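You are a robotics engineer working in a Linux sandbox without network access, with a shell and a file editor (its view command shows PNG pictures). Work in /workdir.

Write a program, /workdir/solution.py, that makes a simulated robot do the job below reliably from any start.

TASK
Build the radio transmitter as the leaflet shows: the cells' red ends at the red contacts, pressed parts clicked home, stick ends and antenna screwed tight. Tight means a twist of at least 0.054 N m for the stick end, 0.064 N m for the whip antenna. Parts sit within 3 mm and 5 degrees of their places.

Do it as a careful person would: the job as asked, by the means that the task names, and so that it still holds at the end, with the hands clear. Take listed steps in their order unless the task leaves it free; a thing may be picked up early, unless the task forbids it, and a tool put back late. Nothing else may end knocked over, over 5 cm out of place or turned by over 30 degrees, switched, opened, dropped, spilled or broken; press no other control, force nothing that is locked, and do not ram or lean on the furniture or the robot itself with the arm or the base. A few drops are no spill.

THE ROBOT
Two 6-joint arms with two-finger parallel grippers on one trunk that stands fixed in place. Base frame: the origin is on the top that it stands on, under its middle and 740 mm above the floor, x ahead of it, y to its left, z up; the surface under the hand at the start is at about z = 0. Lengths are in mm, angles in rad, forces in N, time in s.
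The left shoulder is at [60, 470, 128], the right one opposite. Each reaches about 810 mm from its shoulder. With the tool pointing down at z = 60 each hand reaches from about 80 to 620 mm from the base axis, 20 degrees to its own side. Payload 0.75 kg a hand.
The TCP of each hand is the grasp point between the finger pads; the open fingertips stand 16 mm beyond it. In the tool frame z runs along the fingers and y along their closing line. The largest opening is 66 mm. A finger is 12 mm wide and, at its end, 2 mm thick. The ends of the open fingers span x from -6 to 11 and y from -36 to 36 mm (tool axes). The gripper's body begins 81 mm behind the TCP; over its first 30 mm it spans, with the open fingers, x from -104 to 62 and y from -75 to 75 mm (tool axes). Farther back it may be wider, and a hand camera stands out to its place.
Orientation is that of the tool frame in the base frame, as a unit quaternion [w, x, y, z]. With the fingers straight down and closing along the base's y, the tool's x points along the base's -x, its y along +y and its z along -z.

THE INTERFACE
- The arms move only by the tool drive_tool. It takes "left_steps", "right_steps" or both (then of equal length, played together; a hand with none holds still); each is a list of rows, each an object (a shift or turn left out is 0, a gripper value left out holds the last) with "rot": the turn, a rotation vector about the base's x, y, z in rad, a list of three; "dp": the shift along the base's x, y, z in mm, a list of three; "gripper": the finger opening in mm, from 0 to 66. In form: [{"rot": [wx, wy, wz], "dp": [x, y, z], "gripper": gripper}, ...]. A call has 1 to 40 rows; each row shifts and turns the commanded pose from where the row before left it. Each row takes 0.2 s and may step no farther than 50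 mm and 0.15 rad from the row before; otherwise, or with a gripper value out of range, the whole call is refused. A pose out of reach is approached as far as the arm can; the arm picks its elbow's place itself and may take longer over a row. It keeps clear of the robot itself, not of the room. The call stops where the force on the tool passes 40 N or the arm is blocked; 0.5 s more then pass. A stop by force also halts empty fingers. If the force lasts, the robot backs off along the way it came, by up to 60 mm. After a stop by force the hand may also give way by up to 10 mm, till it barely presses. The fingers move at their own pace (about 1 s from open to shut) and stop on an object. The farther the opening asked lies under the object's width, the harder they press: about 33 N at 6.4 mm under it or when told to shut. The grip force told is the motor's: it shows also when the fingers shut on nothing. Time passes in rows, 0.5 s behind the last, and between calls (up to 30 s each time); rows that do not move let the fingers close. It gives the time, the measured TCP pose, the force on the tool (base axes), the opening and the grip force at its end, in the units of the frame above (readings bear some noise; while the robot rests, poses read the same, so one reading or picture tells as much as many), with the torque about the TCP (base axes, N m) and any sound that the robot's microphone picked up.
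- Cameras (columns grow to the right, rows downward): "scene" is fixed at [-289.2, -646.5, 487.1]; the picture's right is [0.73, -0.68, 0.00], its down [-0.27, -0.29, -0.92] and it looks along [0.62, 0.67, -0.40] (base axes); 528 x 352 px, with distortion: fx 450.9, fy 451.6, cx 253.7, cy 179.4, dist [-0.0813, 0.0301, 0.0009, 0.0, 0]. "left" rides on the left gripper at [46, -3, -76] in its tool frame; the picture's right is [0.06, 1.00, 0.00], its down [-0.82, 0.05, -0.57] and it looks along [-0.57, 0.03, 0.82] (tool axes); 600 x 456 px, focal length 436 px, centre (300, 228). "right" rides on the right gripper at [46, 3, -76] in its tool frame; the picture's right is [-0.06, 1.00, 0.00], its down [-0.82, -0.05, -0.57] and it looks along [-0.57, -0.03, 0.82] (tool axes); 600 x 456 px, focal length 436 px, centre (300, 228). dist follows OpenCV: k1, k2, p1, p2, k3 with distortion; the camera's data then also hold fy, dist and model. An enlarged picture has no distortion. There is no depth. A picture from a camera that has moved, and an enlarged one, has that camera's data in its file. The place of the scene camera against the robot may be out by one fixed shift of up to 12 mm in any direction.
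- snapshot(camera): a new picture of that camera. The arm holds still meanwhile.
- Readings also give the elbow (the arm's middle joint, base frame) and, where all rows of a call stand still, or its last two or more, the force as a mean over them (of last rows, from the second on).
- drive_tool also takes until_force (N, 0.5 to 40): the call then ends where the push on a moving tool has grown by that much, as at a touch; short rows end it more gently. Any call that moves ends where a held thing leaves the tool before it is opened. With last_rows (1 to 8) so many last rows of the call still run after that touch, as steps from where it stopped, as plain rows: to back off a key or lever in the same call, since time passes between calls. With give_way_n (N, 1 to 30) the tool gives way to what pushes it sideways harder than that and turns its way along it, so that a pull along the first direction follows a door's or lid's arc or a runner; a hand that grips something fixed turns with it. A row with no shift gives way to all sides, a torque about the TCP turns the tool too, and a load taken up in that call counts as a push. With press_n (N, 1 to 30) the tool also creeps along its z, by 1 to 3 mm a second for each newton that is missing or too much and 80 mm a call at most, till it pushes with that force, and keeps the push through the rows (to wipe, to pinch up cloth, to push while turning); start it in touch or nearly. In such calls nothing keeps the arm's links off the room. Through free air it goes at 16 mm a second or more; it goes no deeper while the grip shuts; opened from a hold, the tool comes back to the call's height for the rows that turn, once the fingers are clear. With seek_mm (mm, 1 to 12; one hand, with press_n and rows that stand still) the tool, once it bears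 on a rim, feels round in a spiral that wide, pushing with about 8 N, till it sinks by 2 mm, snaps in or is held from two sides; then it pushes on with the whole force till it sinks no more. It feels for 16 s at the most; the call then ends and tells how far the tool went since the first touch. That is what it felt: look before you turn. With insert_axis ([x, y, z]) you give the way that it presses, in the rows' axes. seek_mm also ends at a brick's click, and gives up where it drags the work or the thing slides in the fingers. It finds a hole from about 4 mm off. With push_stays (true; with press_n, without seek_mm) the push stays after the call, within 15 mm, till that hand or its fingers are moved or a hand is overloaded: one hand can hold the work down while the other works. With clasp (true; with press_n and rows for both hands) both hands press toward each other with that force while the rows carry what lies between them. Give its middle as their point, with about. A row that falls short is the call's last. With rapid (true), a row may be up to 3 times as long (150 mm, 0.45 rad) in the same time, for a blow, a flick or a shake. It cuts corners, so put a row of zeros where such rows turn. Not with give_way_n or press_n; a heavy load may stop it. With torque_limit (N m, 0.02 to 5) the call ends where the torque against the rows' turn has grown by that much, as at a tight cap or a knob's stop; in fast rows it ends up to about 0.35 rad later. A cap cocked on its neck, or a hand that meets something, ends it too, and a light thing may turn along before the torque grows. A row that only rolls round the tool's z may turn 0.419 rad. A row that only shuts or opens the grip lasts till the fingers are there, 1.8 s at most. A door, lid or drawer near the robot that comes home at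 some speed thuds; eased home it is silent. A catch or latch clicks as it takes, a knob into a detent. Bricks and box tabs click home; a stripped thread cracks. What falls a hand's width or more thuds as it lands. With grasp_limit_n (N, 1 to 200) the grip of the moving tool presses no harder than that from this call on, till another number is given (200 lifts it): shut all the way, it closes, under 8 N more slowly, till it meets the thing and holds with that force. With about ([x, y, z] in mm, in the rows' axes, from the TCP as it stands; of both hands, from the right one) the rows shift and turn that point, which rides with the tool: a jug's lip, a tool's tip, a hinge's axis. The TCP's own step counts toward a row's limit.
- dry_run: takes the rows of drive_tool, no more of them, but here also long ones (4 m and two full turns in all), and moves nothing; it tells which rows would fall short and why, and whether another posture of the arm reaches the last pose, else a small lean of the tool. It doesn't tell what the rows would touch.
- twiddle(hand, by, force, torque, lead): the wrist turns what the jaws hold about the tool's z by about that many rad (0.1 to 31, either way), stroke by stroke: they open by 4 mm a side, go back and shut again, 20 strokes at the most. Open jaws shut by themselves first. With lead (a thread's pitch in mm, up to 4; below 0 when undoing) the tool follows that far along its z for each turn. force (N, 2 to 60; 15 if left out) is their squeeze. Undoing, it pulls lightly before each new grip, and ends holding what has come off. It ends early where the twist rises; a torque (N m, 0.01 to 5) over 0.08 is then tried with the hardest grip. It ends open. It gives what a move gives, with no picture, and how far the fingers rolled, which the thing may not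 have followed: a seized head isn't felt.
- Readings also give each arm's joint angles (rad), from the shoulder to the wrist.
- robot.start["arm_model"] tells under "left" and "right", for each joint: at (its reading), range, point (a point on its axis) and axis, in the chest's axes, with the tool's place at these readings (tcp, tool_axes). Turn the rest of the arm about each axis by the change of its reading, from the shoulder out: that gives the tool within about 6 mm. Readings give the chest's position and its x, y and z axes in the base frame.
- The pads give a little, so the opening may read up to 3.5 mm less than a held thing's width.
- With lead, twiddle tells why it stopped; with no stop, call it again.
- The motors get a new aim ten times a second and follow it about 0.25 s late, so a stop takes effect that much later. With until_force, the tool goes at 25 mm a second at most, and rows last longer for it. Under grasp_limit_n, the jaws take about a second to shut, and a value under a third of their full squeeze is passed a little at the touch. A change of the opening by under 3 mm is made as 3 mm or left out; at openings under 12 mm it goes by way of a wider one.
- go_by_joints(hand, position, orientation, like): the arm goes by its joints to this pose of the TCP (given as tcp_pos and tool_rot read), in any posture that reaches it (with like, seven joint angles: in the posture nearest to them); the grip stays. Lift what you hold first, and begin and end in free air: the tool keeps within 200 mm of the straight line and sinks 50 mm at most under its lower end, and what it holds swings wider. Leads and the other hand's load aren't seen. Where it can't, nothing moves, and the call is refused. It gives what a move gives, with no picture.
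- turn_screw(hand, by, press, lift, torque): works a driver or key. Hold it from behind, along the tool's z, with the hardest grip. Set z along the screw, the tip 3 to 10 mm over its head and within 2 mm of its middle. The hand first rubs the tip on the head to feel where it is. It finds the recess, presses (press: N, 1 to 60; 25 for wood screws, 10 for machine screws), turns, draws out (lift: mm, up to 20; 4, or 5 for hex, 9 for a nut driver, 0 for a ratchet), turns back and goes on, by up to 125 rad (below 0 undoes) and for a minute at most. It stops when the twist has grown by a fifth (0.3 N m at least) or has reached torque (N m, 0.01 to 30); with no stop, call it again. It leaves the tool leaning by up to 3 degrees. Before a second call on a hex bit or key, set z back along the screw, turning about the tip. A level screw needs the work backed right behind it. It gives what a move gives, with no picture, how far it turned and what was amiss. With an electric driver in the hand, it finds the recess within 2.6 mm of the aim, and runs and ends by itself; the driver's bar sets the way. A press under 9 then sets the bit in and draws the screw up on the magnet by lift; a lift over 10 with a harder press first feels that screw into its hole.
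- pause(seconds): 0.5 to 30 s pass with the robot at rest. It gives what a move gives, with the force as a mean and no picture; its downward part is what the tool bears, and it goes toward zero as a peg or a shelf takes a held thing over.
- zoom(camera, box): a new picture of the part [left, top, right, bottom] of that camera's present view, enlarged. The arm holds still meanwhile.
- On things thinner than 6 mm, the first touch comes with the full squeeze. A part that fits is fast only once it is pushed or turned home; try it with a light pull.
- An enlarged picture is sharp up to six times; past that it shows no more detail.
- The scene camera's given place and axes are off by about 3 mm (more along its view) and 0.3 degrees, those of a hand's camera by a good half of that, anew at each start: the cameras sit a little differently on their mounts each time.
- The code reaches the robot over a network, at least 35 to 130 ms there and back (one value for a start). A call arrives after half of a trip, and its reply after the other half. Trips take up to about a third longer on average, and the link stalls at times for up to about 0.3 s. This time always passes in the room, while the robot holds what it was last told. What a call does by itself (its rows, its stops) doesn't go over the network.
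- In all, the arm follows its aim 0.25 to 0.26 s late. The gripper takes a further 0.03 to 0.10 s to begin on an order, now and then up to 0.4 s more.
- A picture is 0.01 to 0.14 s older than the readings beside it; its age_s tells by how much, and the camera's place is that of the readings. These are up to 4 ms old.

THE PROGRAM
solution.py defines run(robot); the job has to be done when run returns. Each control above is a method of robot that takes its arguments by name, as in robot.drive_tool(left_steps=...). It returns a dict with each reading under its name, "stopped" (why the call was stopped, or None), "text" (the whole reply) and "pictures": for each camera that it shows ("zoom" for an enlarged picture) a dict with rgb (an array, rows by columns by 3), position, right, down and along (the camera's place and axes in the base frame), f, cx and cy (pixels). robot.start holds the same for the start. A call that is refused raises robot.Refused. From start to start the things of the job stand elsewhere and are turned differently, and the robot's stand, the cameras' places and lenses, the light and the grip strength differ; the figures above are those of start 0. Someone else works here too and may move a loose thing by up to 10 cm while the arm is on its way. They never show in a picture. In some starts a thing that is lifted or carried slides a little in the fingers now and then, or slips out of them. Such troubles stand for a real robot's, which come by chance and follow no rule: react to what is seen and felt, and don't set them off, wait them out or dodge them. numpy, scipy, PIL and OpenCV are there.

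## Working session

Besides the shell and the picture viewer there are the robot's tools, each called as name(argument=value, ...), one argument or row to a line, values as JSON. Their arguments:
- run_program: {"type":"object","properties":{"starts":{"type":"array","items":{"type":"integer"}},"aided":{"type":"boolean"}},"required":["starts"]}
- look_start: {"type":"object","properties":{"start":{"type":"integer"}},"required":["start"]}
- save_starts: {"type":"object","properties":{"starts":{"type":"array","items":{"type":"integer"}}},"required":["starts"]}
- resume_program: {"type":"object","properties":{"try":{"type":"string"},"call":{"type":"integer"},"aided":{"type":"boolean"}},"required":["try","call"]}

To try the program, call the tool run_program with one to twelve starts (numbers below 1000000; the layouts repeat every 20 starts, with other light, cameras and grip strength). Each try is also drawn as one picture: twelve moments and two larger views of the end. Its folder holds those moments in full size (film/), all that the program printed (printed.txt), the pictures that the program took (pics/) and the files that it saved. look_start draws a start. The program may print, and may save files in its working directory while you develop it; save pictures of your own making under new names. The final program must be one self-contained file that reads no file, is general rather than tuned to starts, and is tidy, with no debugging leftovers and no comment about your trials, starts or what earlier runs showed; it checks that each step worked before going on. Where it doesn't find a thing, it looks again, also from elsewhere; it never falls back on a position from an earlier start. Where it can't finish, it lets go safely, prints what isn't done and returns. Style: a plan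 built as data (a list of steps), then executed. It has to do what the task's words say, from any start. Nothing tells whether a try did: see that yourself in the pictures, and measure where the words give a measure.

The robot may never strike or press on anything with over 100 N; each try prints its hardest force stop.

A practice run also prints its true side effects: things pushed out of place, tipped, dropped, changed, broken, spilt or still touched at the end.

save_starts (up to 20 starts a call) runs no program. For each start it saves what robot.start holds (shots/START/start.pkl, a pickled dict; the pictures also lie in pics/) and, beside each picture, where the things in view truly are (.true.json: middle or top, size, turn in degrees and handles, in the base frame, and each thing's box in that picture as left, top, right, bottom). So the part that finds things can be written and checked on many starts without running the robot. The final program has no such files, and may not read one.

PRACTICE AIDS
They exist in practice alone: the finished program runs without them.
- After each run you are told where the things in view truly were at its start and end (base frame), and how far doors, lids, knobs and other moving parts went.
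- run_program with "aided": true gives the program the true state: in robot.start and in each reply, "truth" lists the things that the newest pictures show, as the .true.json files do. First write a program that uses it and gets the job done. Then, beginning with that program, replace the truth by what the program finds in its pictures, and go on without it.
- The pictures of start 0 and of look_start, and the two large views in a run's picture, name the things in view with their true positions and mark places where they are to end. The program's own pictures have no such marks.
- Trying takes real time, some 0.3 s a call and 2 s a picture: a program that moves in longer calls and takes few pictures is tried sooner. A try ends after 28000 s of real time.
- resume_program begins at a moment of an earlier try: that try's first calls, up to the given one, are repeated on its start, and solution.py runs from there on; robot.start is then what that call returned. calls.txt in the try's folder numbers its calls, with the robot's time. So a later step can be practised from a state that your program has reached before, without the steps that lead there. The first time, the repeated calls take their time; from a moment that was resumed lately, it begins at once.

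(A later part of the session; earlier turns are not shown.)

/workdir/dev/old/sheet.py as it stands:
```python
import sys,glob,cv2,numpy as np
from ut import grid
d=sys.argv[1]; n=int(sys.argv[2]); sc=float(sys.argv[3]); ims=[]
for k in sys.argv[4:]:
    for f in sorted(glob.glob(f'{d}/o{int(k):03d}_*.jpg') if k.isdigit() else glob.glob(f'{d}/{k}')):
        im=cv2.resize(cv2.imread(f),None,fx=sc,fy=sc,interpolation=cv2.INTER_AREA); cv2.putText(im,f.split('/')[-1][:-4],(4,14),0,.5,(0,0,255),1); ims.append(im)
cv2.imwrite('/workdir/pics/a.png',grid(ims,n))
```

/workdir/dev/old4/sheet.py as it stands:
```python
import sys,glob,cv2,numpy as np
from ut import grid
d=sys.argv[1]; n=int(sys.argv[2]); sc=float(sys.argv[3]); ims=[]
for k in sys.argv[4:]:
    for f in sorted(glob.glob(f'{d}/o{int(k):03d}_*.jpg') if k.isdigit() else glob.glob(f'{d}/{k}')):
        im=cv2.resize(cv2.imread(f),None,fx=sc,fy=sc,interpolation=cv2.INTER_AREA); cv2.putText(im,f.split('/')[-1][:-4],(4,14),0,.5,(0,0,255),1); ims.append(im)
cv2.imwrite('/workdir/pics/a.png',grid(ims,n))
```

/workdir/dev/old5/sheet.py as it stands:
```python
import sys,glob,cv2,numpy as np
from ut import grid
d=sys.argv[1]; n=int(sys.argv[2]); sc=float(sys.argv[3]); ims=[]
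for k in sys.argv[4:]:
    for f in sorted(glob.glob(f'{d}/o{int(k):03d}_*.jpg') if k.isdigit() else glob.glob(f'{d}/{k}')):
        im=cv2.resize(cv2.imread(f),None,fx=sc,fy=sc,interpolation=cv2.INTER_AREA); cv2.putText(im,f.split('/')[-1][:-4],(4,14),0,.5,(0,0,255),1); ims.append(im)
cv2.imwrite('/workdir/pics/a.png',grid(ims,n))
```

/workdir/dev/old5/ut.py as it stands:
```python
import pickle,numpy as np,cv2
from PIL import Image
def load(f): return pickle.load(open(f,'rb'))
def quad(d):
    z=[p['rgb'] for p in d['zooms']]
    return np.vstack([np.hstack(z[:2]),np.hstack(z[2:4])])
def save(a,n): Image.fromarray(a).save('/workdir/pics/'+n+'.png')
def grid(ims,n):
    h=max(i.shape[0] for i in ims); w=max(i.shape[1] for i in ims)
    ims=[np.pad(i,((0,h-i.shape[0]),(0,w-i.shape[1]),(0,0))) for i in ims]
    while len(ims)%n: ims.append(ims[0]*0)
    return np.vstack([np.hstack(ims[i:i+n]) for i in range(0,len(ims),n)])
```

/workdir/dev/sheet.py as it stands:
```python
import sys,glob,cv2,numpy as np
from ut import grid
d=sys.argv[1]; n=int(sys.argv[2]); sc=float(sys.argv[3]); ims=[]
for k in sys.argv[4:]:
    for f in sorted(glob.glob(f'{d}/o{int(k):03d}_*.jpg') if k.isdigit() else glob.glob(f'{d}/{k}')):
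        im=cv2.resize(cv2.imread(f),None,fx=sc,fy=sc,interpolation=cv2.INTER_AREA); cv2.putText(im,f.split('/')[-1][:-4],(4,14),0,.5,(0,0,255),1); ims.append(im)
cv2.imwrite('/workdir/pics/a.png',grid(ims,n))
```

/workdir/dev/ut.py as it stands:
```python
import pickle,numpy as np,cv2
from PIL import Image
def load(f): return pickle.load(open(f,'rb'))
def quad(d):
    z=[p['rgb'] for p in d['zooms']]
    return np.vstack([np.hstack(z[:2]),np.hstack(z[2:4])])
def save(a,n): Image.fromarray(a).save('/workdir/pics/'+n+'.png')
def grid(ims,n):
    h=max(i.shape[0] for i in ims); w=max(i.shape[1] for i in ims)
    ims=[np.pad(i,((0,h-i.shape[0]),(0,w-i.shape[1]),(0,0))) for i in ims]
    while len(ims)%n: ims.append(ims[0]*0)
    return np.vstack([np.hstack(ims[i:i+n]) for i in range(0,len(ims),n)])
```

run_program(
  starts=[175,176,177,178,179,180,181,182,183,184],
)

```text
start 175: the program ran to its end; ended at 1113 s after 916 calls; force stops 0; side effects: none; picture: runs/072_start175/film.png
truly, at the start (base frame, mm): transmitter case middle [277.0, -3.0, 22.0], turned -86.0 degrees; red gimbal middle [390.0, -179.0, 28.0], turned -90.0 degrees; blue gimbal middle [390.0, -259.0, 28.0], turned -90.0 degrees; face plate middle [335.0, 242.0, 19.0], turned -99.0 degrees; screen middle [230.0, 305.0, 12.0], turned -99.0 degrees; radio module middle [165.0, 274.0, 9.0], turned 174.0 degrees; stick end middle [342.0, -163.0, 12.0], turned 69.0 degrees; trim knob middle [312.0, -178.0, 13.0], turned -124.0 degrees; round cell middle [167.0, -181.0, 9.0], turned -178.0 degrees; stick end middle [294.0, -232.0, 12.0], turned -48.0 degrees; trim knob middle [427.0, -292.0, 13.0], turned -153.0 degrees; round cell middle [176.0, -322.0, 9.0], turned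 90.0 degrees; whip antenna middle [390.0, -325.0, 40.0], turned -90.0 degrees; gimbal tray middle [320.0, -245.0, 8.0], turned -90.0 degrees; transmitter leaflet middle [558.0, 18.0, 133.0], turned -89.0 degrees; face plate tray middle [299.0, 248.0, 7.0], turned -99.0 degrees
truly, at the end (base frame, mm): transmitter case middle [255.0, -16.0, 22.0], turned 91.0 degrees; red gimbal middle [236.0, -67.0, 28.0], turned 1.0 degrees; blue gimbal middle [234.0, 33.0, 28.0], turned 91.0 degrees; face plate middle [255.0, -16.0, 36.0], turned 91.0 degrees; screen middle [291.0, -16.0, 39.0], turned -89.0 degrees; stick end middle [234.0, 33.0, 52.0], turned -133.0 degrees; trim knob middle [200.0, 57.0, 43.0], turned 28.0 degrees; stick end middle [236.0, -67.0, 52.0], turned 28.0 degrees; trim knob middle [203.0, -91.0, 43.0], turned 23.0 degrees; whip antenna middle [201.0, -17.0, 71.0], turned 87.0 degrees; face plate tray middle [299.0, 248.0, 7.0], turned -99.0 degrees; gimbal tray middle [314.0, -245.0, 8.0], turned -91.0 degrees
first trim knob: the fingers don't get hold of the trim knob
the transmitter is built

start 176: the program ran to its end; ended at 1006 s after 849 calls; force stops 0; side effects: none; picture: runs/072_start176/film.png
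truly, at the start (base frame, mm): transmitter case middle [359.0, 42.0, 22.0], turned 97.0 degrees; red gimbal middle [321.0, -276.0, 28.0], turned 18.0 degrees; blue gimbal middle [422.0, -212.0, 28.0], turned -90.0 degrees; face plate middle [385.0, 308.0, 19.0], turned -93.0 degrees; screen middle [274.0, 359.0, 12.0], turned -93.0 degrees; radio module middle [265.0, 286.0, 14.0], turned -62.0 degrees; stick end middle [322.0, -154.0, 11.0], turned -29.0 degrees; trim knob middle [216.0, -237.0, 8.0], turned 174.0 degrees; round cell middle [217.0, -169.0, 9.0], turned 86.0 degrees; stick end middle [352.0, -168.0, 16.0], turned -90.0 degrees; trim knob middle [216.0, -102.0, 8.0], turned 98.0 degrees; round cell middle [283.0, -191.0, 17.0], turned -84.0 degrees; whip antenna middle [422.0, -278.0, 40.0], turned -90.0 degrees; gimbal tray middle [352.0, -198.0, 8.0], turned -90.0 degrees; transmitter leaflet middle [602.0, 19.0, 133.0], turned -93.0 degrees; face plate tray middle [349.0, 310.0, 7.0], turned -93.0 degrees
truly, at the end (base frame, mm): transmitter case middle [240.0, -12.0, 22.0], turned 179.0 degrees; red gimbal middle [290.0, -32.0, 28.0], turned 88.0 degrees; blue gimbal middle [190.0, -31.0, 28.0], turned 88.0 degrees; face plate middle [240.0, -12.0, 36.0], turned 180.0 degrees; screen middle [241.0, 24.0, 39.0], turned 0.0 degrees; stick end middle [290.0, -32.0, 52.0], turned -1.0 degrees; trim knob middle [166.0, -65.0, 43.0], turned -31.0 degrees; stick end middle [190.0, -31.0, 52.0], turned -20.0 degrees; trim knob middle [314.0, -66.0, 43.0], turned 88.0 degrees; whip antenna middle [240.0, -66.0, 71.0], turned -180.0 degrees; face plate tray middle [349.0, 310.0, 7.0], turned -93.0 degrees; gimbal tray middle [341.0, -205.0, 8.0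], turned -90.0 degrees
set the case within reach: the case slipped out of the fingers
the transmitter is built

start 177: the program ran to its end; ended at 1016 s after 855 calls; force stops 0; side effects: none; picture: runs/072_start177/film.png
truly, at the start (base frame, mm): transmitter case middle [267.0, 16.0, 22.0], turned -170.0 degrees; red gimbal middle [370.0, -179.0, 28.0], turned -90.0 degrees; blue gimbal middle [304.0, -265.0, 28.0], turned 28.0 degrees; face plate middle [332.0, 284.0, 19.0], turned -81.0 degrees; screen middle [213.0, 310.0, 12.0], turned -81.0 degrees; radio module middle [229.0, 188.0, 14.0], turned 46.0 degrees; stick end middle [306.0, -124.0, 6.0], turned -90.0 degrees; trim knob middle [264.0, -347.0, 13.0], turned 12.0 degrees; round cell middle [243.0, -184.0, 14.0], turned -146.0 degrees; stick end middle [300.0, -215.0, 16.0], turned -90.0 degrees; trim knob middle [408.0, -290.0, 13.0], turned 136.0 degrees; round cell middle [203.0, -322.0, 17.0], turned 62.0 degrees; whip antenna middle [370.0, -325.0, 40.0], turned -90.0 degrees; transmitter leaflet middle [563.0, 72.0, 133.0], turned -89.0 degrees; gimbal tray middle [300.0, -245.0, 8.0], turned -90.0 degrees; face plate tray middle [297.0, 278.0, 7.0], turned -81.0 degrees
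truly, at the end (base frame, mm): transmitter case middle [250.0, -22.0, 22.0], turned 180.0 degrees; red gimbal middle [300.0, -42.0, 28.0], turned 89.0 degrees; blue gimbal middle [200.0, -42.0, 28.0], turned 89.0 degrees; face plate middle [250.0, -22.0, 36.0], turned 180.0 degrees; screen middle [250.0, 14.0, 39.0], turned 0.0 degrees; stick end middle [200.0, -42.0, 52.0], turned 23.0 degrees; trim knob middle [176.0, -76.0, 43.0], turned -74.0 degrees; stick end middle [300.0, -42.0, 52.0], turned -90.0 degrees; trim knob middle [324.0, -76.0, 43.0], turned 134.0 degrees; whip antenna middle [250.0, -76.0, 71.0], turned -24.0 degrees; face plate tray middle [297.0, 278.0, 7.0], turned -81.0 degrees; gimbal tray middle [293.0, -251.0, 8.0], turned -90.0 degrees
the transmitter is built

start 178: the program ran to its end; ended at 1128 s after 928 calls; force stops 0; side effects: none; picture: runs/072_start178/film.png
truly, at the start (base frame, mm): transmitter case middle [219.0, 1.0, 22.0], turned -31.0 degrees; red gimbal middle [301.0, -273.0, 28.0], turned 113.0 degrees; blue gimbal middle [384.0, -252.0, 28.0], turned -88.0 degrees; face plate middle [345.0, 297.0, 20.0], turned 173.0 degrees; screen middle [201.0, 286.0, 12.0], turned -89.0 degrees; radio module middle [189.0, 156.0, 14.0], turned 20.0 degrees; stick end middle [311.0, -162.0, 16.0], turned -88.0 degrees; trim knob middle [333.0, -327.0, 13.0], turned 75.0 degrees; round cell middle [167.0, -189.0, 9.0], turned 95.0 degrees; stick end middle [275.0, -212.0, 12.0], turned 24.0 degrees; trim knob middle [171.0, -362.0, 8.0], turned -111.0 degrees; round cell middle [208.0, -246.0, 19.0], turned 20.0 degrees; whip antenna middle [386.0, -317.0, 40.0], turned -88.0 degrees; gimbal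 tray middle [313.0, -240.0, 8.0], turned -88.0 degrees; transmitter leaflet middle [554.0, -27.0, 133.0], turned -91.0 degrees; face plate tray middle [280.0, 242.0, 7.0], turned -89.0 degrees
truly, at the end (base frame, mm): transmitter case middle [242.0, -5.0, 22.0], turned -140.0 degrees; red gimbal middle [293.0, 12.0, 28.0], turned 130.0 degrees; blue gimbal middle [216.0, -53.0, 28.0], turned 40.0 degrees; face plate middle [242.0, -5.0, 36.0], turned -140.0 degrees; screen middle [218.0, 23.0, 39.0], turned 40.0 degrees; stick end middle [216.0, -53.0, 52.0], turned -135.0 degrees; trim knob middle [333.0, 1.0, 43.0], turned 94.0 degrees; stick end middle [293.0, 12.0, 52.0], turned -135.0 degrees; trim knob middle [220.0, -94.0, 43.0], turned -118.0 degrees; whip antenna middle [276.0, -46.0, 71.0], turned 87.0 degrees; face plate tray middle [280.0, 242.0, 7.0], turned -89.0 degrees; gimbal tray middle [310.0, -245.0, 8.0], turned -89.0 degrees
second trim knob: the trim knob doesn't enter its seat
the transmitter is built

start 179: the program ran to its end; ended at 1221 s after 1035 calls; force stops 0; side effects: none; picture: runs/072_start179/film.png
truly, at the start (base frame, mm): transmitter case middle [375.0, -8.0, 22.0], turned 164.0 degrees; red gimbal middle [415.0, -196.0, 28.0], turned -85.0 degrees; blue gimbal middle [422.0, -275.0, 28.0], turned -85.0 degrees; face plate middle [373.0, 226.0, 19.0], turned -99.0 degrees; screen middle [267.0, 288.0, 12.0], turned -99.0 degrees; radio module middle [254.0, 194.0, 14.0], turned -99.0 degrees; stick end middle [362.0, -194.0, 11.0], turned -101.0 degrees; trim knob middle [336.0, -302.0, 13.0], turned -35.0 degrees; round cell middle [240.0, -194.0, 18.0], turned 130.0 degrees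; stick end middle [341.0, -225.0, 11.0], turned -55.0 degrees; trim knob middle [467.0, -352.0, 13.0], turned 163.0 degrees; round cell middle [272.0, -424.0, 9.0], turned -175.0 degrees; whip antenna middle [427.0, -341.0, 40.0], turned -85.0 degrees; face plate tray middle [337.0, 231.0, 7.0], turned -99.0 degrees; gimbal tray middle [351.0, -267.0, 8.0], turned -85.0 degrees; transmitter leaflet middle [606.0, -78.0, 133.0], turned -89.0 degrees
truly, at the end (base frame, mm): transmitter case middle [253.0, -23.0, 22.0], turned -178.0 degrees; red gimbal middle [304.0, -41.0, 28.0], turned -179.0 degrees; blue gimbal middle [204.0, -45.0, 28.0], turned 91.0 degrees; face plate middle [253.0, -23.0, 36.0], turned -178.0 degrees; screen middle [252.0, 13.0, 39.0], turned 2.0 degrees; stick end middle [304.0, -41.0, 52.0], turned -45.0 degrees; trim knob middle [181.0, -80.0, 43.0], turned 54.0 degrees; stick end middle [204.0, -45.0, 52.0], turned -66.0 degrees; trim knob middle [329.0, -75.0, 43.0], turned -157.0 degrees; whip antenna middle [418.0, -338.0, 41.0], turned -86.0 degrees; gimbal tray middle [351.0, -268.0, 8.0], turned -85.0 degrees; face plate tray middle [337.0, 231.0, 7.0], turned -99.0 degrees
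whip antenna: the whip antenna has moved
whip antenna: the whip antenna is not to be seen
whip antenna: the whip antenna has moved
whip antenna: the whip antenna has moved
whip antenna: the whip antenna has moved
whip antenna: the whip antenna has moved
not done: whip antenna

start 180: the program ran to its end; ended at 1057 s after 903 calls; force stops 0; side effects: none; picture: runs/072_start180/film.png
truly, at the start (base frame, mm): transmitter case middle [273.0, 32.0, 22.0], turned 84.0 degrees; red gimbal middle [395.0, -198.0, 28.0], turned -90.0 degrees; blue gimbal middle [318.0, -327.0, 28.0], turned 140.0 degrees; face plate middle [303.0, 302.0, 19.0], turned -74.0 degrees; screen middle [181.0, 314.0, 12.0], turned -74.0 degrees; radio module middle [225.0, 193.0, 14.0], turned 120.0 degrees; stick end middle [325.0, -185.0, 16.0], turned -90.0 degrees; trim knob middle [238.0, -260.0, 13.0], turned 175.0 degrees; round cell middle [169.0, -177.0, 9.0], turned 76.0 degrees; stick end middle [341.0, -228.0, 12.0], turned -171.0 degrees; trim knob middle [433.0, -356.0, 13.0], turned -27.0 degrees; round cell middle [166.0, -311.0, 9.0], turned -83.0 degrees; transmitter leaflet middle [562.0, -17.0, 133.0], turned -90.0 degrees; face plate tray middle [268.0, 292.0, 7.0], turned -74.0 degrees; gimbal tray middle [325.0, -263.0, 8.0], turned -90.0 degrees
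truly, at the end (base frame, mm): transmitter case middle [252.0, -28.0, 22.0], turned 92.0 degrees; red gimbal middle [234.0, -78.0, 28.0], turned 2.0 degrees; blue gimbal middle [230.0, 21.0, 28.0], turned -88.0 degrees; face plate middle [252.0, -28.0, 36.0], turned 92.0 degrees; screen middle [288.0, -27.0, 39.0], turned -89.0 degrees; stick end middle [230.0, 21.0, 52.0], turned 1.0 degrees; trim knob middle [195.0, 44.0, 43.0], turned 21.0 degrees; stick end middle [234.0, -78.0, 52.0], turned -18.0 degrees; trim knob middle [200.0, -104.0, 43.0], turned 45.0 degrees; whip antenna middle [198.0, -30.0, 71.0], turned 46.0 degrees; face plate tray middle [268.0, 292.0, 7.0], turned -74.0 degrees; gimbal tray middle [320.0, -267.0, 8.0], turned -90.0 degrees
red gimbal: the red gimbal doesn't enter its seat
the transmitter is built

start 181: the program ran to its end; ended at 1168 s after 965 calls; force stops 0; side effects: none; picture: runs/072_start181/film.png
truly, at the start (base frame, mm): transmitter case middle [235.0, -2.0, 22.0], turned -127.0 degrees; red gimbal middle [364.0, -188.0, 28.0], turned -91.0 degrees; blue gimbal middle [362.0, -268.0, 28.0], turned -91.0 degrees; face plate middle [300.0, 261.0, 19.0], turned -85.0 degrees; screen middle [183.0, 295.0, 12.0], turned -85.0 degrees; radio module middle [206.0, 190.0, 14.0], turned -130.0 degrees; stick end middle [294.0, -174.0, 16.0], turned -91.0 degrees; trim knob middle [275.0, -312.0, 13.0], turned -26.0 degrees; round cell middle [191.0, -277.0, 15.0], turned -80.0 degrees; stick end middle [262.0, -207.0, 12.0], turned 73.0 degrees; trim knob middle [431.0, -348.0, 8.0], turned 24.0 degrees; round cell middle [208.0, -353.0, 18.0], turned 31.0 degrees; whip antenna middle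 [361.0, -334.0, 40.0], turned -91.0 degrees; gimbal tray middle [293.0, -252.0, 8.0], turned -91.0 degrees; transmitter leaflet middle [537.0, -95.0, 133.0], turned -88.0 degrees; face plate tray middle [265.0, 257.0, 7.0], turned -85.0 degrees
truly, at the end (base frame, mm): transmitter case middle [259.0, -19.0, 22.0], turned -179.0 degrees; red gimbal middle [309.0, -37.0, 28.0], turned 0.0 degrees; blue gimbal middle [209.0, -39.0, 28.0], turned 90.0 degrees; face plate middle [259.0, -19.0, 36.0], turned -179.0 degrees; screen middle [258.0, 17.0, 39.0], turned 1.0 degrees; stick end middle [209.0, -39.0, 52.0], turned -135.0 degrees; trim knob middle [186.0, -74.0, 43.0], turned 46.0 degrees; stick end middle [309.0, -37.0, 52.0], turned 157.0 degrees; trim knob middle [334.0, -71.0, 43.0], turned -44.0 degrees; whip antenna middle [260.0, -73.0, 71.0], turned -14.0 degrees; face plate tray middle [265.0, 257.0, 7.0], turned -85.0 degrees; gimbal tray middle [289.0, -257.0, 8.0], turned -91.0 degrees
blue gimbal: the blue gimbal can't be made out between the fingers
blue gimbal: the blue gimbal slipped out of the fingers
blue gimbal: the blue gimbal has moved
the transmitter is built

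start 182: the program ran to its end; ended at 1028 s after 864 calls; force stops 0; side effects: none; picture: runs/072_start182/film.png
truly, at the start (base frame, mm): transmitter case middle [202.0, -57.0, 22.0], turned -34.0 degrees; red gimbal middle [341.0, -202.0, 28.0], turned -78.0 degrees; blue gimbal middle [357.0, -280.0, 28.0], turned -78.0 degrees; face plate middle [304.0, 304.0, 18.0], turned 36.0 degrees; screen middle [183.0, 196.0, 12.0], turned 123.0 degrees; radio module middle [223.0, 120.0, 14.0], turned 164.0 degrees; stick end middle [328.0, -166.0, 11.0], turned -85.0 degrees; trim knob middle [430.0, -425.0, 8.0], turned 95.0 degrees; stick end middle [244.0, -192.0, 11.0], turned -6.0 degrees; trim knob middle [256.0, -338.0, 13.0], turned 59.0 degrees; round cell middle [202.0, -356.0, 14.0], turned -68.0 degrees; whip antenna middle [371.0, -344.0, 40.0], turned -78.0 degrees; transmitter leaflet middle [557.0, -12.0, 133.0], turned -91.0 degrees; face plate tray middle [274.0, 212.0, 7.0], turned -76.0 degrees; gimbal tray middle [286.0, -281.0, 8.0], turned -78.0 degrees
truly, at the end (base frame, mm): transmitter case middle [261.0, -25.0, 22.0], turned 179.0 degrees; red gimbal middle [311.0, -45.0, 28.0], turned -1.0 degrees; blue gimbal middle [211.0, -45.0, 28.0], turned 0.0 degrees; face plate middle [261.0, -25.0, 36.0], turned 179.0 degrees; screen middle [262.0, 11.0, 39.0], turned 179.0 degrees; stick end middle [211.0, -45.0, 52.0], turned 22.0 degrees; trim knob middle [187.0, -78.0, 43.0], turned 159.0 degrees; stick end middle [311.0, -45.0, 52.0], turned 175.0 degrees; trim knob middle [335.0, -80.0, 43.0], turned 111.0 degrees; whip antenna middle [261.0, -79.0, 71.0], turned -14.0 degrees; gimbal tray middle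 [282.0, -282.0, 8.0], turned -78.0 degrees; face plate tray middle [274.0, 212.0, 7.0], turned -76.0 degrees
the transmitter is built

start 183: the program ran to its end; ended at 1020 s after 860 calls; force stops 0; side effects: none; picture: runs/072_start183/film.png
truly, at the start (base frame, mm): transmitter case middle [340.0, 18.0, 22.0], turned -111.0 degrees; red gimbal middle [372.0, -186.0, 28.0], turned -90.0 degrees; blue gimbal middle [289.0, -328.0, 28.0], turned -78.0 degrees; face plate middle [322.0, 282.0, 19.0], turned -104.0 degrees; screen middle [223.0, 354.0, 12.0], turned -104.0 degrees; radio module middle [195.0, 293.0, 14.0], turned -38.0 degrees; stick end middle [268.0, -179.0, 12.0], turned 109.0 degrees; trim knob middle [299.0, -120.0, 8.0], turned -11.0 degrees; round cell middle [203.0, -178.0, 15.0], turned 76.0 degrees; stick end middle [302.0, -222.0, 16.0], turned -90.0 degrees; round cell middle [161.0, -272.0, 9.0], turned -90.0 degrees; whip antenna middle [372.0, -332.0, 40.0], turned -90.0 degrees; transmitter leaflet middle [561.0, 34.0, 133.0], turned -94.0 degrees; gimbal tray middle [302.0, -252.0, 8.0], turned -90.0 degrees; face plate tray middle [287.0, 291.0, 7.0], turned -104.0 degrees
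truly, at the end (base frame, mm): transmitter case middle [253.0, -17.0, 22.0], turned 179.0 degrees; red gimbal middle [302.0, -38.0, 28.0], turned -1.0 degrees; blue gimbal middle [202.0, -36.0, 28.0], turned -2.0 degrees; face plate middle [253.0, -17.0, 36.0], turned 178.0 degrees; screen middle [254.0, 19.0, 39.0], turned -2.0 degrees; stick end middle [302.0, -38.0, 52.0], turned -26.0 degrees; trim knob middle [326.0, -73.0, 43.0], turned 29.0 degrees; stick end middle [202.0, -36.0, 52.0], turned -114.0 degrees; trim knob middle [178.0, -70.0, 43.0], turned -113.0 degrees; whip antenna middle [252.0, -71.0, 71.0], turned 179.0 degrees; face plate tray middle [287.0, 291.0, 7.0], turned -104.0 degrees; gimbal tray middle [296.0, -256.0, 8.0], turned -91.0 degrees
first cell: the cell has moved
the transmitter is built

start 184: the program ran to its end; ended at 280 s after 213 calls; force stops 0; side effects: none; picture: runs/072_start184/film.png
truly, at the start (base frame, mm): transmitter case middle [346.0, 99.0, 22.0], turned -88.0 degrees; red gimbal middle [377.0, -127.0, 28.0], turned 87.0 degrees; blue gimbal middle [402.0, -213.0, 28.0], turned -93.0 degrees; face plate middle [398.0, 345.0, 19.0], turned -86.0 degrees; screen middle [274.0, 374.0, 12.0], turned -119.0 degrees; radio module middle [290.0, 288.0, 14.0], turned -86.0 degrees; stick end middle [298.0, -106.0, 11.0], turned -2.0 degrees; trim knob middle [285.0, -162.0, 13.0], turned -40.0 degrees; round cell middle [144.0, -122.0, 9.0], turned -113.0 degrees; stick end middle [359.0, -200.0, 11.0], turned 85.0 degrees; trim knob middle [423.0, -153.0, 13.0], turned 73.0 degrees; round cell middle [222.0, -363.0, 9.0], turned -180.0 degrees; whip antenna middle [399.0, -279.0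, 40.0], turned -93.0 degrees; gimbal tray middle [333.0, -196.0, 8.0], turned -93.0 degrees; transmitter leaflet middle [620.0, 109.0, 133.0], turned -90.0 degrees; face plate tray middle [362.0, 343.0, 7.0], turned -86.0 degrees
truly, at the end (base frame, mm): transmitter case middle [245.0, -6.0, 22.0], turned 179.0 degrees; red gimbal middle [377.0, -127.0, 28.0], turned 87.0 degrees; blue gimbal middle [402.0, -213.0, 28.0], turned -93.0 degrees; face plate middle [398.0, 345.0, 19.0], turned -86.0 degrees; screen middle [274.0, 374.0, 12.0], turned -119.0 degrees; radio module middle [290.0, 288.0, 14.0], turned -86.0 degrees; stick end middle [298.0, -106.0, 11.0], turned -2.0 degrees; trim knob middle [285.0, -162.0, 13.0], turned -40.0 degrees; round cell middle [144.0, -122.0, 9.0], turned -113.0 degrees; stick end middle [359.0, -200.0, 11.0], turned 85.0 degrees; trim knob middle [423.0, -153.0, 13.0], turned 73.0 degrees; round cell middle [172.0, -453.0, 9.0], turned -91.0 degrees; whip antenna middle [399.0, -279.0, 40.0], turned -93.0 degrees; face plate tray middle [362.0, 343.0, 7.0], turned -86.0 degrees; gimbal tray middle [333.0, -196.0, 8.0], turned -93.0 degrees
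first cell: the cell has moved
first cell: the right hand was held up on its way
first cell: the right hand was held up on its way
first cell: the right hand was held up on its way
first cell: the right hand was held up on its way
first cell: the right hand was held up on its way
not done: first cell, second cell, radio module, red gimbal, blue gimbal, face plate, screen, first trim knob, second trim knob, first stick end, second stick end, whip antenna
```

```bash
cd /workdir/runs; sed -n '/===== first cell/,$p' 072_start184/log.txt | cut -c1-230 | head -40; echo; sed -n '/===== whip antenna/,$p' 072_start179/log.txt | cut -c1-260 | head -90
```

```text
===== first cell real 157 cpu 10 sim 145.0 MB 286
STATE 3 call 109
case ease 0.15 [244.52  -1.38  -0.33] 178.94
candidates 0.0 [(np.float64(0.87), 9, array([ 223., -359.])), (np.float64(0.86), 9, array([ 148., -121.]))]
inspect cell 9 [ 222.97 -359.49    3.  ] [0.98 0.06 0.97 0.93 0.04 0.93] 0.98 94 [ 222.05 -358.61   -1.29] [   0.06    0.   -179.53]
      pic 3
   painted [0.93 1.  ]
choose 0.33 17.7 [-0.87 -0.   18.76] [0.97 0.   0.25] [1. 0. 0.] pick alone 0.31
hover [7. 7.] 0.0 0 [-0.  0.  0.  0. -0. -0.] [ 222.05 -358.61   -1.29] [   0.06    0.   -179.53]
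      pic 4
TROUBLE first cell the cell has moved 
case? right 0.46 0.84 351 [244.56  -1.48   0.16] 178.92
case ease 0.2 [244.56  -1.48   0.16] 178.92
case ease 0.2 [244.56  -1.48   0.16] 178.92
candidates 0.0 [(np.float64(0.89), 9, array([ 174., -447.])), (np.float64(0.86), 9, array([ 147., -121.]))]
inspect cell 9 [ 173.9 -447.5    3. ] [1.   0.12 0.97 0.9  0.09 0.9 ] 1.0 112 [ 171.09 -449.27   -1.58] [  0.03   0.03 -90.29]
      pic 5
   painted [1.   0.96]
choose -1.18 17.7 [-3.  0. 20.] [-1.  0.  0.] [1. 0. 0.] pick alone -1.17
   SAID right right hand out of reach, approached as far as the arm can: row 4 (row 4: the arm would meet the robot's body; short by 3.0 mm and 0.052 rad)
   SAID right right hand out of reach, approached as far as the arm can: row 1 (row 1: the arm would meet the robot's body; short by 27.0 mm and 0.017 rad)
travel short right None [  0.75  -2.57 -53.53  -0.03  -0.01  -0.04]
TROUBLE first cell the right hand was held up on its way 
case? right 0.47 0.82 340 [244.83  -1.47   0.06] 178.91
case ease 0.45 [244.83  -1.47   0.06] 178.91
case ease 0.45 [244.83  -1.47   0.06] 178.91
candidates 0.0 [(np.float64(0.88), 9, array([ 173., -448.])), (np.float64(0.83), 9, array([ 148., -120.]))]
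inspect cell 9 [ 173.48 -447.55    3.  ] [0.98 0.13 0.98 0.93 0.1  0.93] 0.98 107 [ 171.02 -449.15   -1.81] [  0.04   0.04 -90.33]
      pic 6
   painted [0.96 0.96]
choose -1.18 17.7 [-3.  0. 20.] [-1.  0.  0.] [1. 0. 0.] pick alone -1.17
   SAID right right hand out of reach, approached as far as the arm can: row 1 (row 1: the arm would meet the robot's body; short by 28.0 mm and 0.017 rad)
travel short right None [  0.95  -1.05 -54.14  -0.03  -0.    -0.04]
TROUBLE first cell the right hand was held up on its way 
case? right 0.46 0.83 349 [244.43  -1.6    0.1 ] 178.92
case ease 0.1 [244.43  -1.6    0.1 ] 178.92
case ease 0.1 [244.43  -1.6    0.1 ] 178.92
candidates 0.0 [(np.float64(0.88), 9, array([ 173., -447.])), (np.float64(0.85), 9, array([ 147., -121.]))]
inspect cell 9 [ 173.32 -447.22    3.  ] [0.98 0.13 0.99 0.91 0.1  0.91] 0.99 107 [ 171.47 -449.15   -1.67] [  0.04   0.04 -90.29]
      pic 7

===== whip antenna real 1065 cpu 51 sim 879.5 MB 328
STATE 14 call 766
candidates 0.0 [(np.float64(0.6), 0.0, array([ 428., -342.])), (np.float64(0.59), 7.65, array([ 433., -354.])), (np.float64(0.49), 7.65, array([ 467., -334.]))]
inspect whip antenna 0.0 [ 428.35 -341.7     3.  ] [0.75 0.18 0.13 0.11 0.18 0.67 0.3  0.08 0.   0.27] 0.75 39 [ 424.72 -339.46    2.75] [ 0.11 -0.07 -0.82]
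      pic 122
   painted [0.96 0.95]
choose 0.18 15.3 [-3.  -0.  19.5] [1. 0. 0.] [-0. -1.  0.] pick alone 0.1
hover [7. 7.] 0.29 39 [-1.72 -0.22  1.14 -0.24  0.01  1.44] [ 423.   -339.68    3.88] [-0.13 -0.06  0.62]
      pic 123
TROUBLE whip antenna the whip antenna has moved 
case? right 0.64 0.93 215 [254.01 -23.01   0.5 ] -178.49
candidates 0.0 [(np.float64(0.39), 0.0, array([ 161., -332.])), (np.float64(0.38), 0.0, array([ 132., -131.])), (np.float64(0.37), 7.65, array([ 101., -493.])), (np.float64(0.36), 7.65, array([ 121., -494.]))]
inspect whip antenna 0.0 [ 161.24 -332.09    3.  ] [ 0.  0.  0.  0. -0. -0. -0. -0. -0. -0. -0. -0.] 0.0 0 [ 129.84 -368.65    3.  ] [0. 0. 0.]
      pic 124
inspect whip antenna 0.0 [ 132.3  -131.09    3.  ] [ 0.  0.  0.  0.  0. -0. -0. -0. -0. -0. -0. -0.] 0.0 1 [163.96 -97.82   3.  ] [-0. -0. -0.]
      pic 125
inspect whip antenna 7.65 [ 101.19 -492.62    3.  ] [ 0.25  0.2   0.04  0.    0.    0.19  0.17  0.03 -0.   -0.    0.    0.01] 0.29 46 [ 130.33 -455.53    3.33] [-0.29  0.29 88.52]
      pic 126
inspect whip antenna 7.65 [ 120.69 -494.12    3.  ] [ 0.22  0.29  0.    0.03  0.16  0.16  0.22 -0.    0.02  0.09  0.    0.  ] 0.29 40 [ 130.35 -459.01    3.04] [-0.    0.   88.47]
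      pic 127
case? right 0.63 0.93 207 [254.09 -23.07   0.27] -178.49
candidates 33.0 [(np.float64(0.49), 0.0, array([303., -29.])), (np.float64(0.49), 0.0, array([291., -44.])), (np.float64(0.43), 0.0, array([186., -60.])), (np.float64(0.54), 7.65, array([322., -57.])), (np.float64(0.42), 7.65, array([336., -57.])), (np.float64
inspect whip antenna 7.65 [322.12 -57.1   36.  ] [0.17 0.18 0.05 0.1  0.19 0.19 0.16 0.07 0.1  0.12 0.03 0.3 ] 0.3 33 [325.01 -57.17  35.91] [  0.     0.   -75.14]
      pic 128
inspect whip antenna 0.0 [302.64 -28.52  36.  ] [0.08 0.01 0.36 0.04 0.09 0.07 0.02 0.31 0.04 0.04 0.05 0.06] 0.36 36 [345.58   7.37  35.97] [ 0.   -0.   90.17]
      pic 129
   painted [1. 0.]
inspect whip antenna 0.0 [290.64 -43.52  36.  ] [0.03 0.04 0.09 0.07 0.02 0.03 0.05 0.05 0.08 0.02 0.03 0.04] 0.13 18 [344.39 -66.25  36.97] [ -12.45   -3.35 -149.45]
      pic 130
inspect whip antenna 0.0 [185.64 -60.02  36.  ] [ 0.11  0.    0.15  0.08  0.01  0.1  -0.    0.13  0.04  0.01  0.38  0.21] 0.38 32 [181.94 -79.34  44.25] [-5.43  1.35 -0.75]
      pic 131
   painted [0.01 1.  ]
inspect whip antenna 7.65 [335.62 -57.1   36.  ] [0.51 0.43 0.08 0.01 0.17 0.44 0.4  0.08 0.01 0.12 0.03 0.02] 0.58 44 [348.18  -4.74  45.92] [-1.1   1.1  90.19]
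      pic 132
   painted [1. 0.]
inspect whip antenna 7.65 [212.62 -34.6   36.  ] [ 0.22  0.34  0.16  0.    0.05  0.17  0.28  0.12 -0.    0.03  0.04  0.13] 0.35 44 [232.85  -0.23  25.23] [  -5.58   -0.04 -179.2 ]
      pic 133
   painted [1. 0.]
candidates 0.0 [(np.float64(0.4), 0.0, array([133., -48.])), (np.float64(0.39), 0.0, array([ 117., -234.])), (np.float64(0.37), 0.0, array([ 416., -322.])), (np.float64(0.5), 7.65, array([ 422., -352.]))]
inspect whip antenna 7.65 [ 421.78 -352.07    3.  ] [ 0.09  0.18  0.25  0.08  0.    0.08  0.16  0.49  0.2  -0.    0.03  0.03] 0.51 34 [ 425.75 -338.76    4.29] [ 2.13 -4.86  1.56]
      pic 134
   painted [0.97 0.93]
inspect whip antenna 0.0 [132.71 -48.39   3.  ] [ 0.    0.01  0.    0.    0.   -0.   -0.   -0.   -0.   -0.   -0.   -0.  ] 0.01 4 [155.79 -49.68   2.98] [-0.01 -0.   -0.06]
      pic 135
inspect whip antenna 0.0 [ 117.26 -233.86    3.  ] [ 0.  0.  0.  0.  0. -0. -0. -0. -0. -0. -0. -0.] 0.0 0 [  67.48 -263.04    3.  ] [0. 0. 0.]
      pic 136
inspect whip antenna 0.0 [ 415.83 -322.05    3.  ] [ 0.1   0.08  0.09  0.35  0.    0.46  0.12  0.04  0.3  -0.    0.43  0.39] 0.46 35 [ 425.41 -341.13    2.35] [-3.96 -2.01  0.92]
      pic 137
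   painted [0.93 0.65]
   painted [1. 0.]
case? right 0.61 0.91 208 [253.88 -22.91   0.49] -178.49
candidates 33.0 [(np.float64(0.39), 0.0, array([188.,  16.])), (np.float64(0.39), 0.0, array([329., -74.])), (np.float64(0.37), 0.0, array([338.,  18.])), (np.float64(0.35), 7.65, array([213., -51.])), (np.float64(0.35), 7.65, array([323., -57.])), (np.float64
inspect whip antenna 0.0 [187.73  16.47  36.  ] [ 0.    0.02  0.22  0.2   0.   -0.    0.01  0.1   0.16 -0.   -0.   -0.  ] 0.22 26 [231.24  24.46  36.  ] [   0.      0.   -177.22]
      pic 138
inspect whip antenna 0.0 [328.73 -73.53  36.  ] [0.25 0.06 0.14 0.06 0.27 0.26 0.04 0.07 0.06 0.25 0.45 0.45] 0.49 40 [330.4  -74.35  48.63] [-0.88  0.95 -0.47]
      pic 139
   painted [0.01 1.  ]
inspect whip antenna 0.0 [337.73  17.97  36.  ] [ 0.    0.    0.6   0.43  0.01 -0.   -0.    0.54  0.37 -0.   -0.   -0.  ] 0.6 59 [347.51  -9.67  35.94] [  0.     0.   -87.18]
      pic 140
   painted [1. 0.]
inspect whip antenna 7.65 [213.17 -51.07  36.  ] [0.18 0.35 0.01 0.01 0.03 0.13 0.15 0.01 0.   0.02 0.02 0.03] 0.36 48 [233.93   0.21  36.21] [   0.59    0.   -179.99]
      pic 141
   painted [1. 0.]
inspect whip antenna 7.65 [322.67 -57.07  36.  ] [0.18 0.24 0.11 0.14 0.19 0.15 0.19 0.09 0.12 0.16 0.04 0.09] 0.24 31 [344.91 -40.16  35.78] [ -0.    -0.   -89.81]
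      pic 142
inspect whip antenna 7.65 [328.67 -93.07  36.  ] [0.1  0.05 0.06 0.04 0.04 0.06 0.01 0.07 0.08 0.04 0.01 0.06] 0.13 14 [314.33 -44.9   21.02] [ 1.34 -3.69  0.05]
      pic 143
candidates 0.0 [(np.float64(0.38), 0.0, array([ 313., -189.])), (np.float64(0.38), 0.0, array([117., -91.])), (np.float64(0.37), 0.0, array([ 249., -156.])), (np.float64(0.37), 0.0, array([ 356., -493.])), (np.float64(0.34), 7.65, array([ 116., -435.])), (np.f
inspect whip antenna 0.0 [ 313.27 -188.78    3.  ] [ 0.01  0.01  0.28  0.35  0.    0.01 -0.    0.23  0.29 -0.   -0.01 -0.  ] 0.35 34 [ 353.81 -160.27    2.99] [ 0.  -0.   3.3]
      pic 144
   painted [1. 0.]
inspect whip antenna 0.0 [117.31 -90.91   3.  ] [ 0.  0.  0.  0.  0. -0. -0. -0. -0. -0. -0. -0.] 0.0 0 [  73.65 -124.15    3.  ] [0. 0. 0.]
      pic 145
inspect whip antenna 0.0 [ 248.61 -155.84    3.  ] [ 0.    0.    0.02  0.03  0.   -0.   -0.    0.01  0.01  0.01 -0.   -0.  ] 0.08 23 [ 294.02 -165.     12.43] [  -1.22   -0.06 -174.06]
      pic 146
inspect whip antenna 0.0 [ 356.47 -493.2     3.  ] [ 0.  0.  0.  0.  0. -0. -0. -0. -0. -0. -0. -0.] 0.0 0 [ 321.42 -452.49    3.  ] [0. 0. 0.]
      pic 147
inspect whip antenna 7.65 [ 116.42 -434.72    3.  ] [0.18 0.14 0.05 0.03 0.05 0.13 0.11 0.05 0.03 0.04 0.   0.02] 0.18 29 [ 120.41 -489.32    2.95] [  -0.     -0.   -101.93]
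      pic 148
inspect whip antenna 7.65 [ 125.42 -449.72    3.  ] [ 0.23  0.07  0.01  0.    0.14  0.18  0.04 -0.   -0.    0.03  0.    0.  ] 0.23 34 [ 130.09 -490.74    2.93] [ -0.    -0.   -88.85]
      pic 149
inspect whip antenna 7.65 [ 239.68 -231.2     3.  ] [ 0.02  0.05  0.    0.    0.24  0.01  0.03 -0.   -0.    0.19  0.    0.01] 0.24 30 [ 237.02 -232.77    3.26] [-0.    0.   93.31]
      pic 150
inspect whip antenna 7.65 [351.37 -19.68   3.  ] [ 0.    0.5   0.    0.01  0.47 -0.    0.42  0.    0.    0.39  0.    0.  ] 0.5 35 [349.59 -28.25   3.03] [  0.     0.   -89.12]
      pic 151
   painted [1. 0.]
TROUBLE whip antenna the whip antenna is not to be seen 
case? right 0.61 0.92 209 [254.34 -22.84   0.4 ] -178.53
candidates 0.0 [(np.float64(0.4), 0.0, array([ 131., -189.])), (np.float64(0.4), 0.0, array([ 393., -344.])), (np.float64(0.33), 7.65, array([ 104., -365.])), (np.float64(0.33), 7.65, array([ 421., -352.]))]
inspect whip antenna 0.0 [ 131.11 -189.26    3.  ] [ 0.  0.  0.  0.  0. -0. -0. -0. -0. -0. -0. -0.] 0.0 0 [  79.37 -199.81    3.  ] [0. 0. 0.]
```

```bash
cd /workdir/runs; sed -n '/===== whip antenna/,$p' 072_start179/log.txt | cut -c1-200 | grep -A3 -B1 -E "hover" | grep -v "^case\|^cand" | head -60; cd ../dev; python3 sheet.py ../runs/072_start179 3 0.75 122 123 134 137 $(sed -n '/===== whip antenna/,$p' ../runs/072_start179/log.txt | grep -A1 hover | grep pic | awk '{print $2}' | tail -2)
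```

```text
choose 0.18 15.3 [-3.  -0.  19.5] [1. 0. 0.] [-0. -1.  0.] pick alone 0.1
hover [7. 7.] 0.29 39 [-1.72 -0.22  1.14 -0.24  0.01  1.44] [ 423.   -339.68    3.88] [-0.13 -0.06  0.62]
      pic 123
TROUBLE whip antenna the whip antenna has moved 
--
choose -0.63 15.3 [ 1.15 -2.77 19.5 ] [-0.38  0.92  0.  ] [-1.  0.  0.] pick alone -0.7
hover [1.2 1.2] 0.1 12 [-0.18  0.33 -0.67  0.01  0.04  0.2 ] [181.26 -80.11  41.13] [-10.01   7.03   0.73]
      pic 168
TROUBLE whip antenna the whip antenna has moved 
--
choose -0.54 15.3 [ 2.77  1.15 19.5 ] [-0.92 -0.38  0.  ] [0. 1. 0.] pick alone -0.61
hover [1.2 1.2] 0.16 19 [0.22 0.49 1.1  0.17 0.27 1.41] [181.55 -79.79  45.27] [-9.08  7.81  3.54]
      pic 176
TROUBLE whip antenna the whip antenna has moved 
--
choose -0.57 15.3 [ 0.  -3.  19.5] [-0.  1.  0.] [-0.92 -0.38  0.  ] pick alone -0.64
hover [1.2 1.2] 0.11 13 [-1.14 13.84 -0.72  9.61  2.61 -0.96] [180.23 -66.13  42.76] [1.3  8.89 2.13]
      pic 182
TROUBLE whip antenna the whip antenna has moved 
--
choose -0.51 15.3 [ 1.15 -2.77 19.5 ] [-0.38  0.92  0.  ] [-1.  0.  0.] pick alone -0.58
hover [1.2 1.2] 0.14 17 [ 0.17 -0.06  0.94  0.04  0.01  0.02] [181.96 -79.86  45.98] [-7.51  6.71 -0.35]
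      pic 188
TROUBLE whip antenna the whip antenna has moved 
===== end real 1462 cpu 134 sim 1221.2
```

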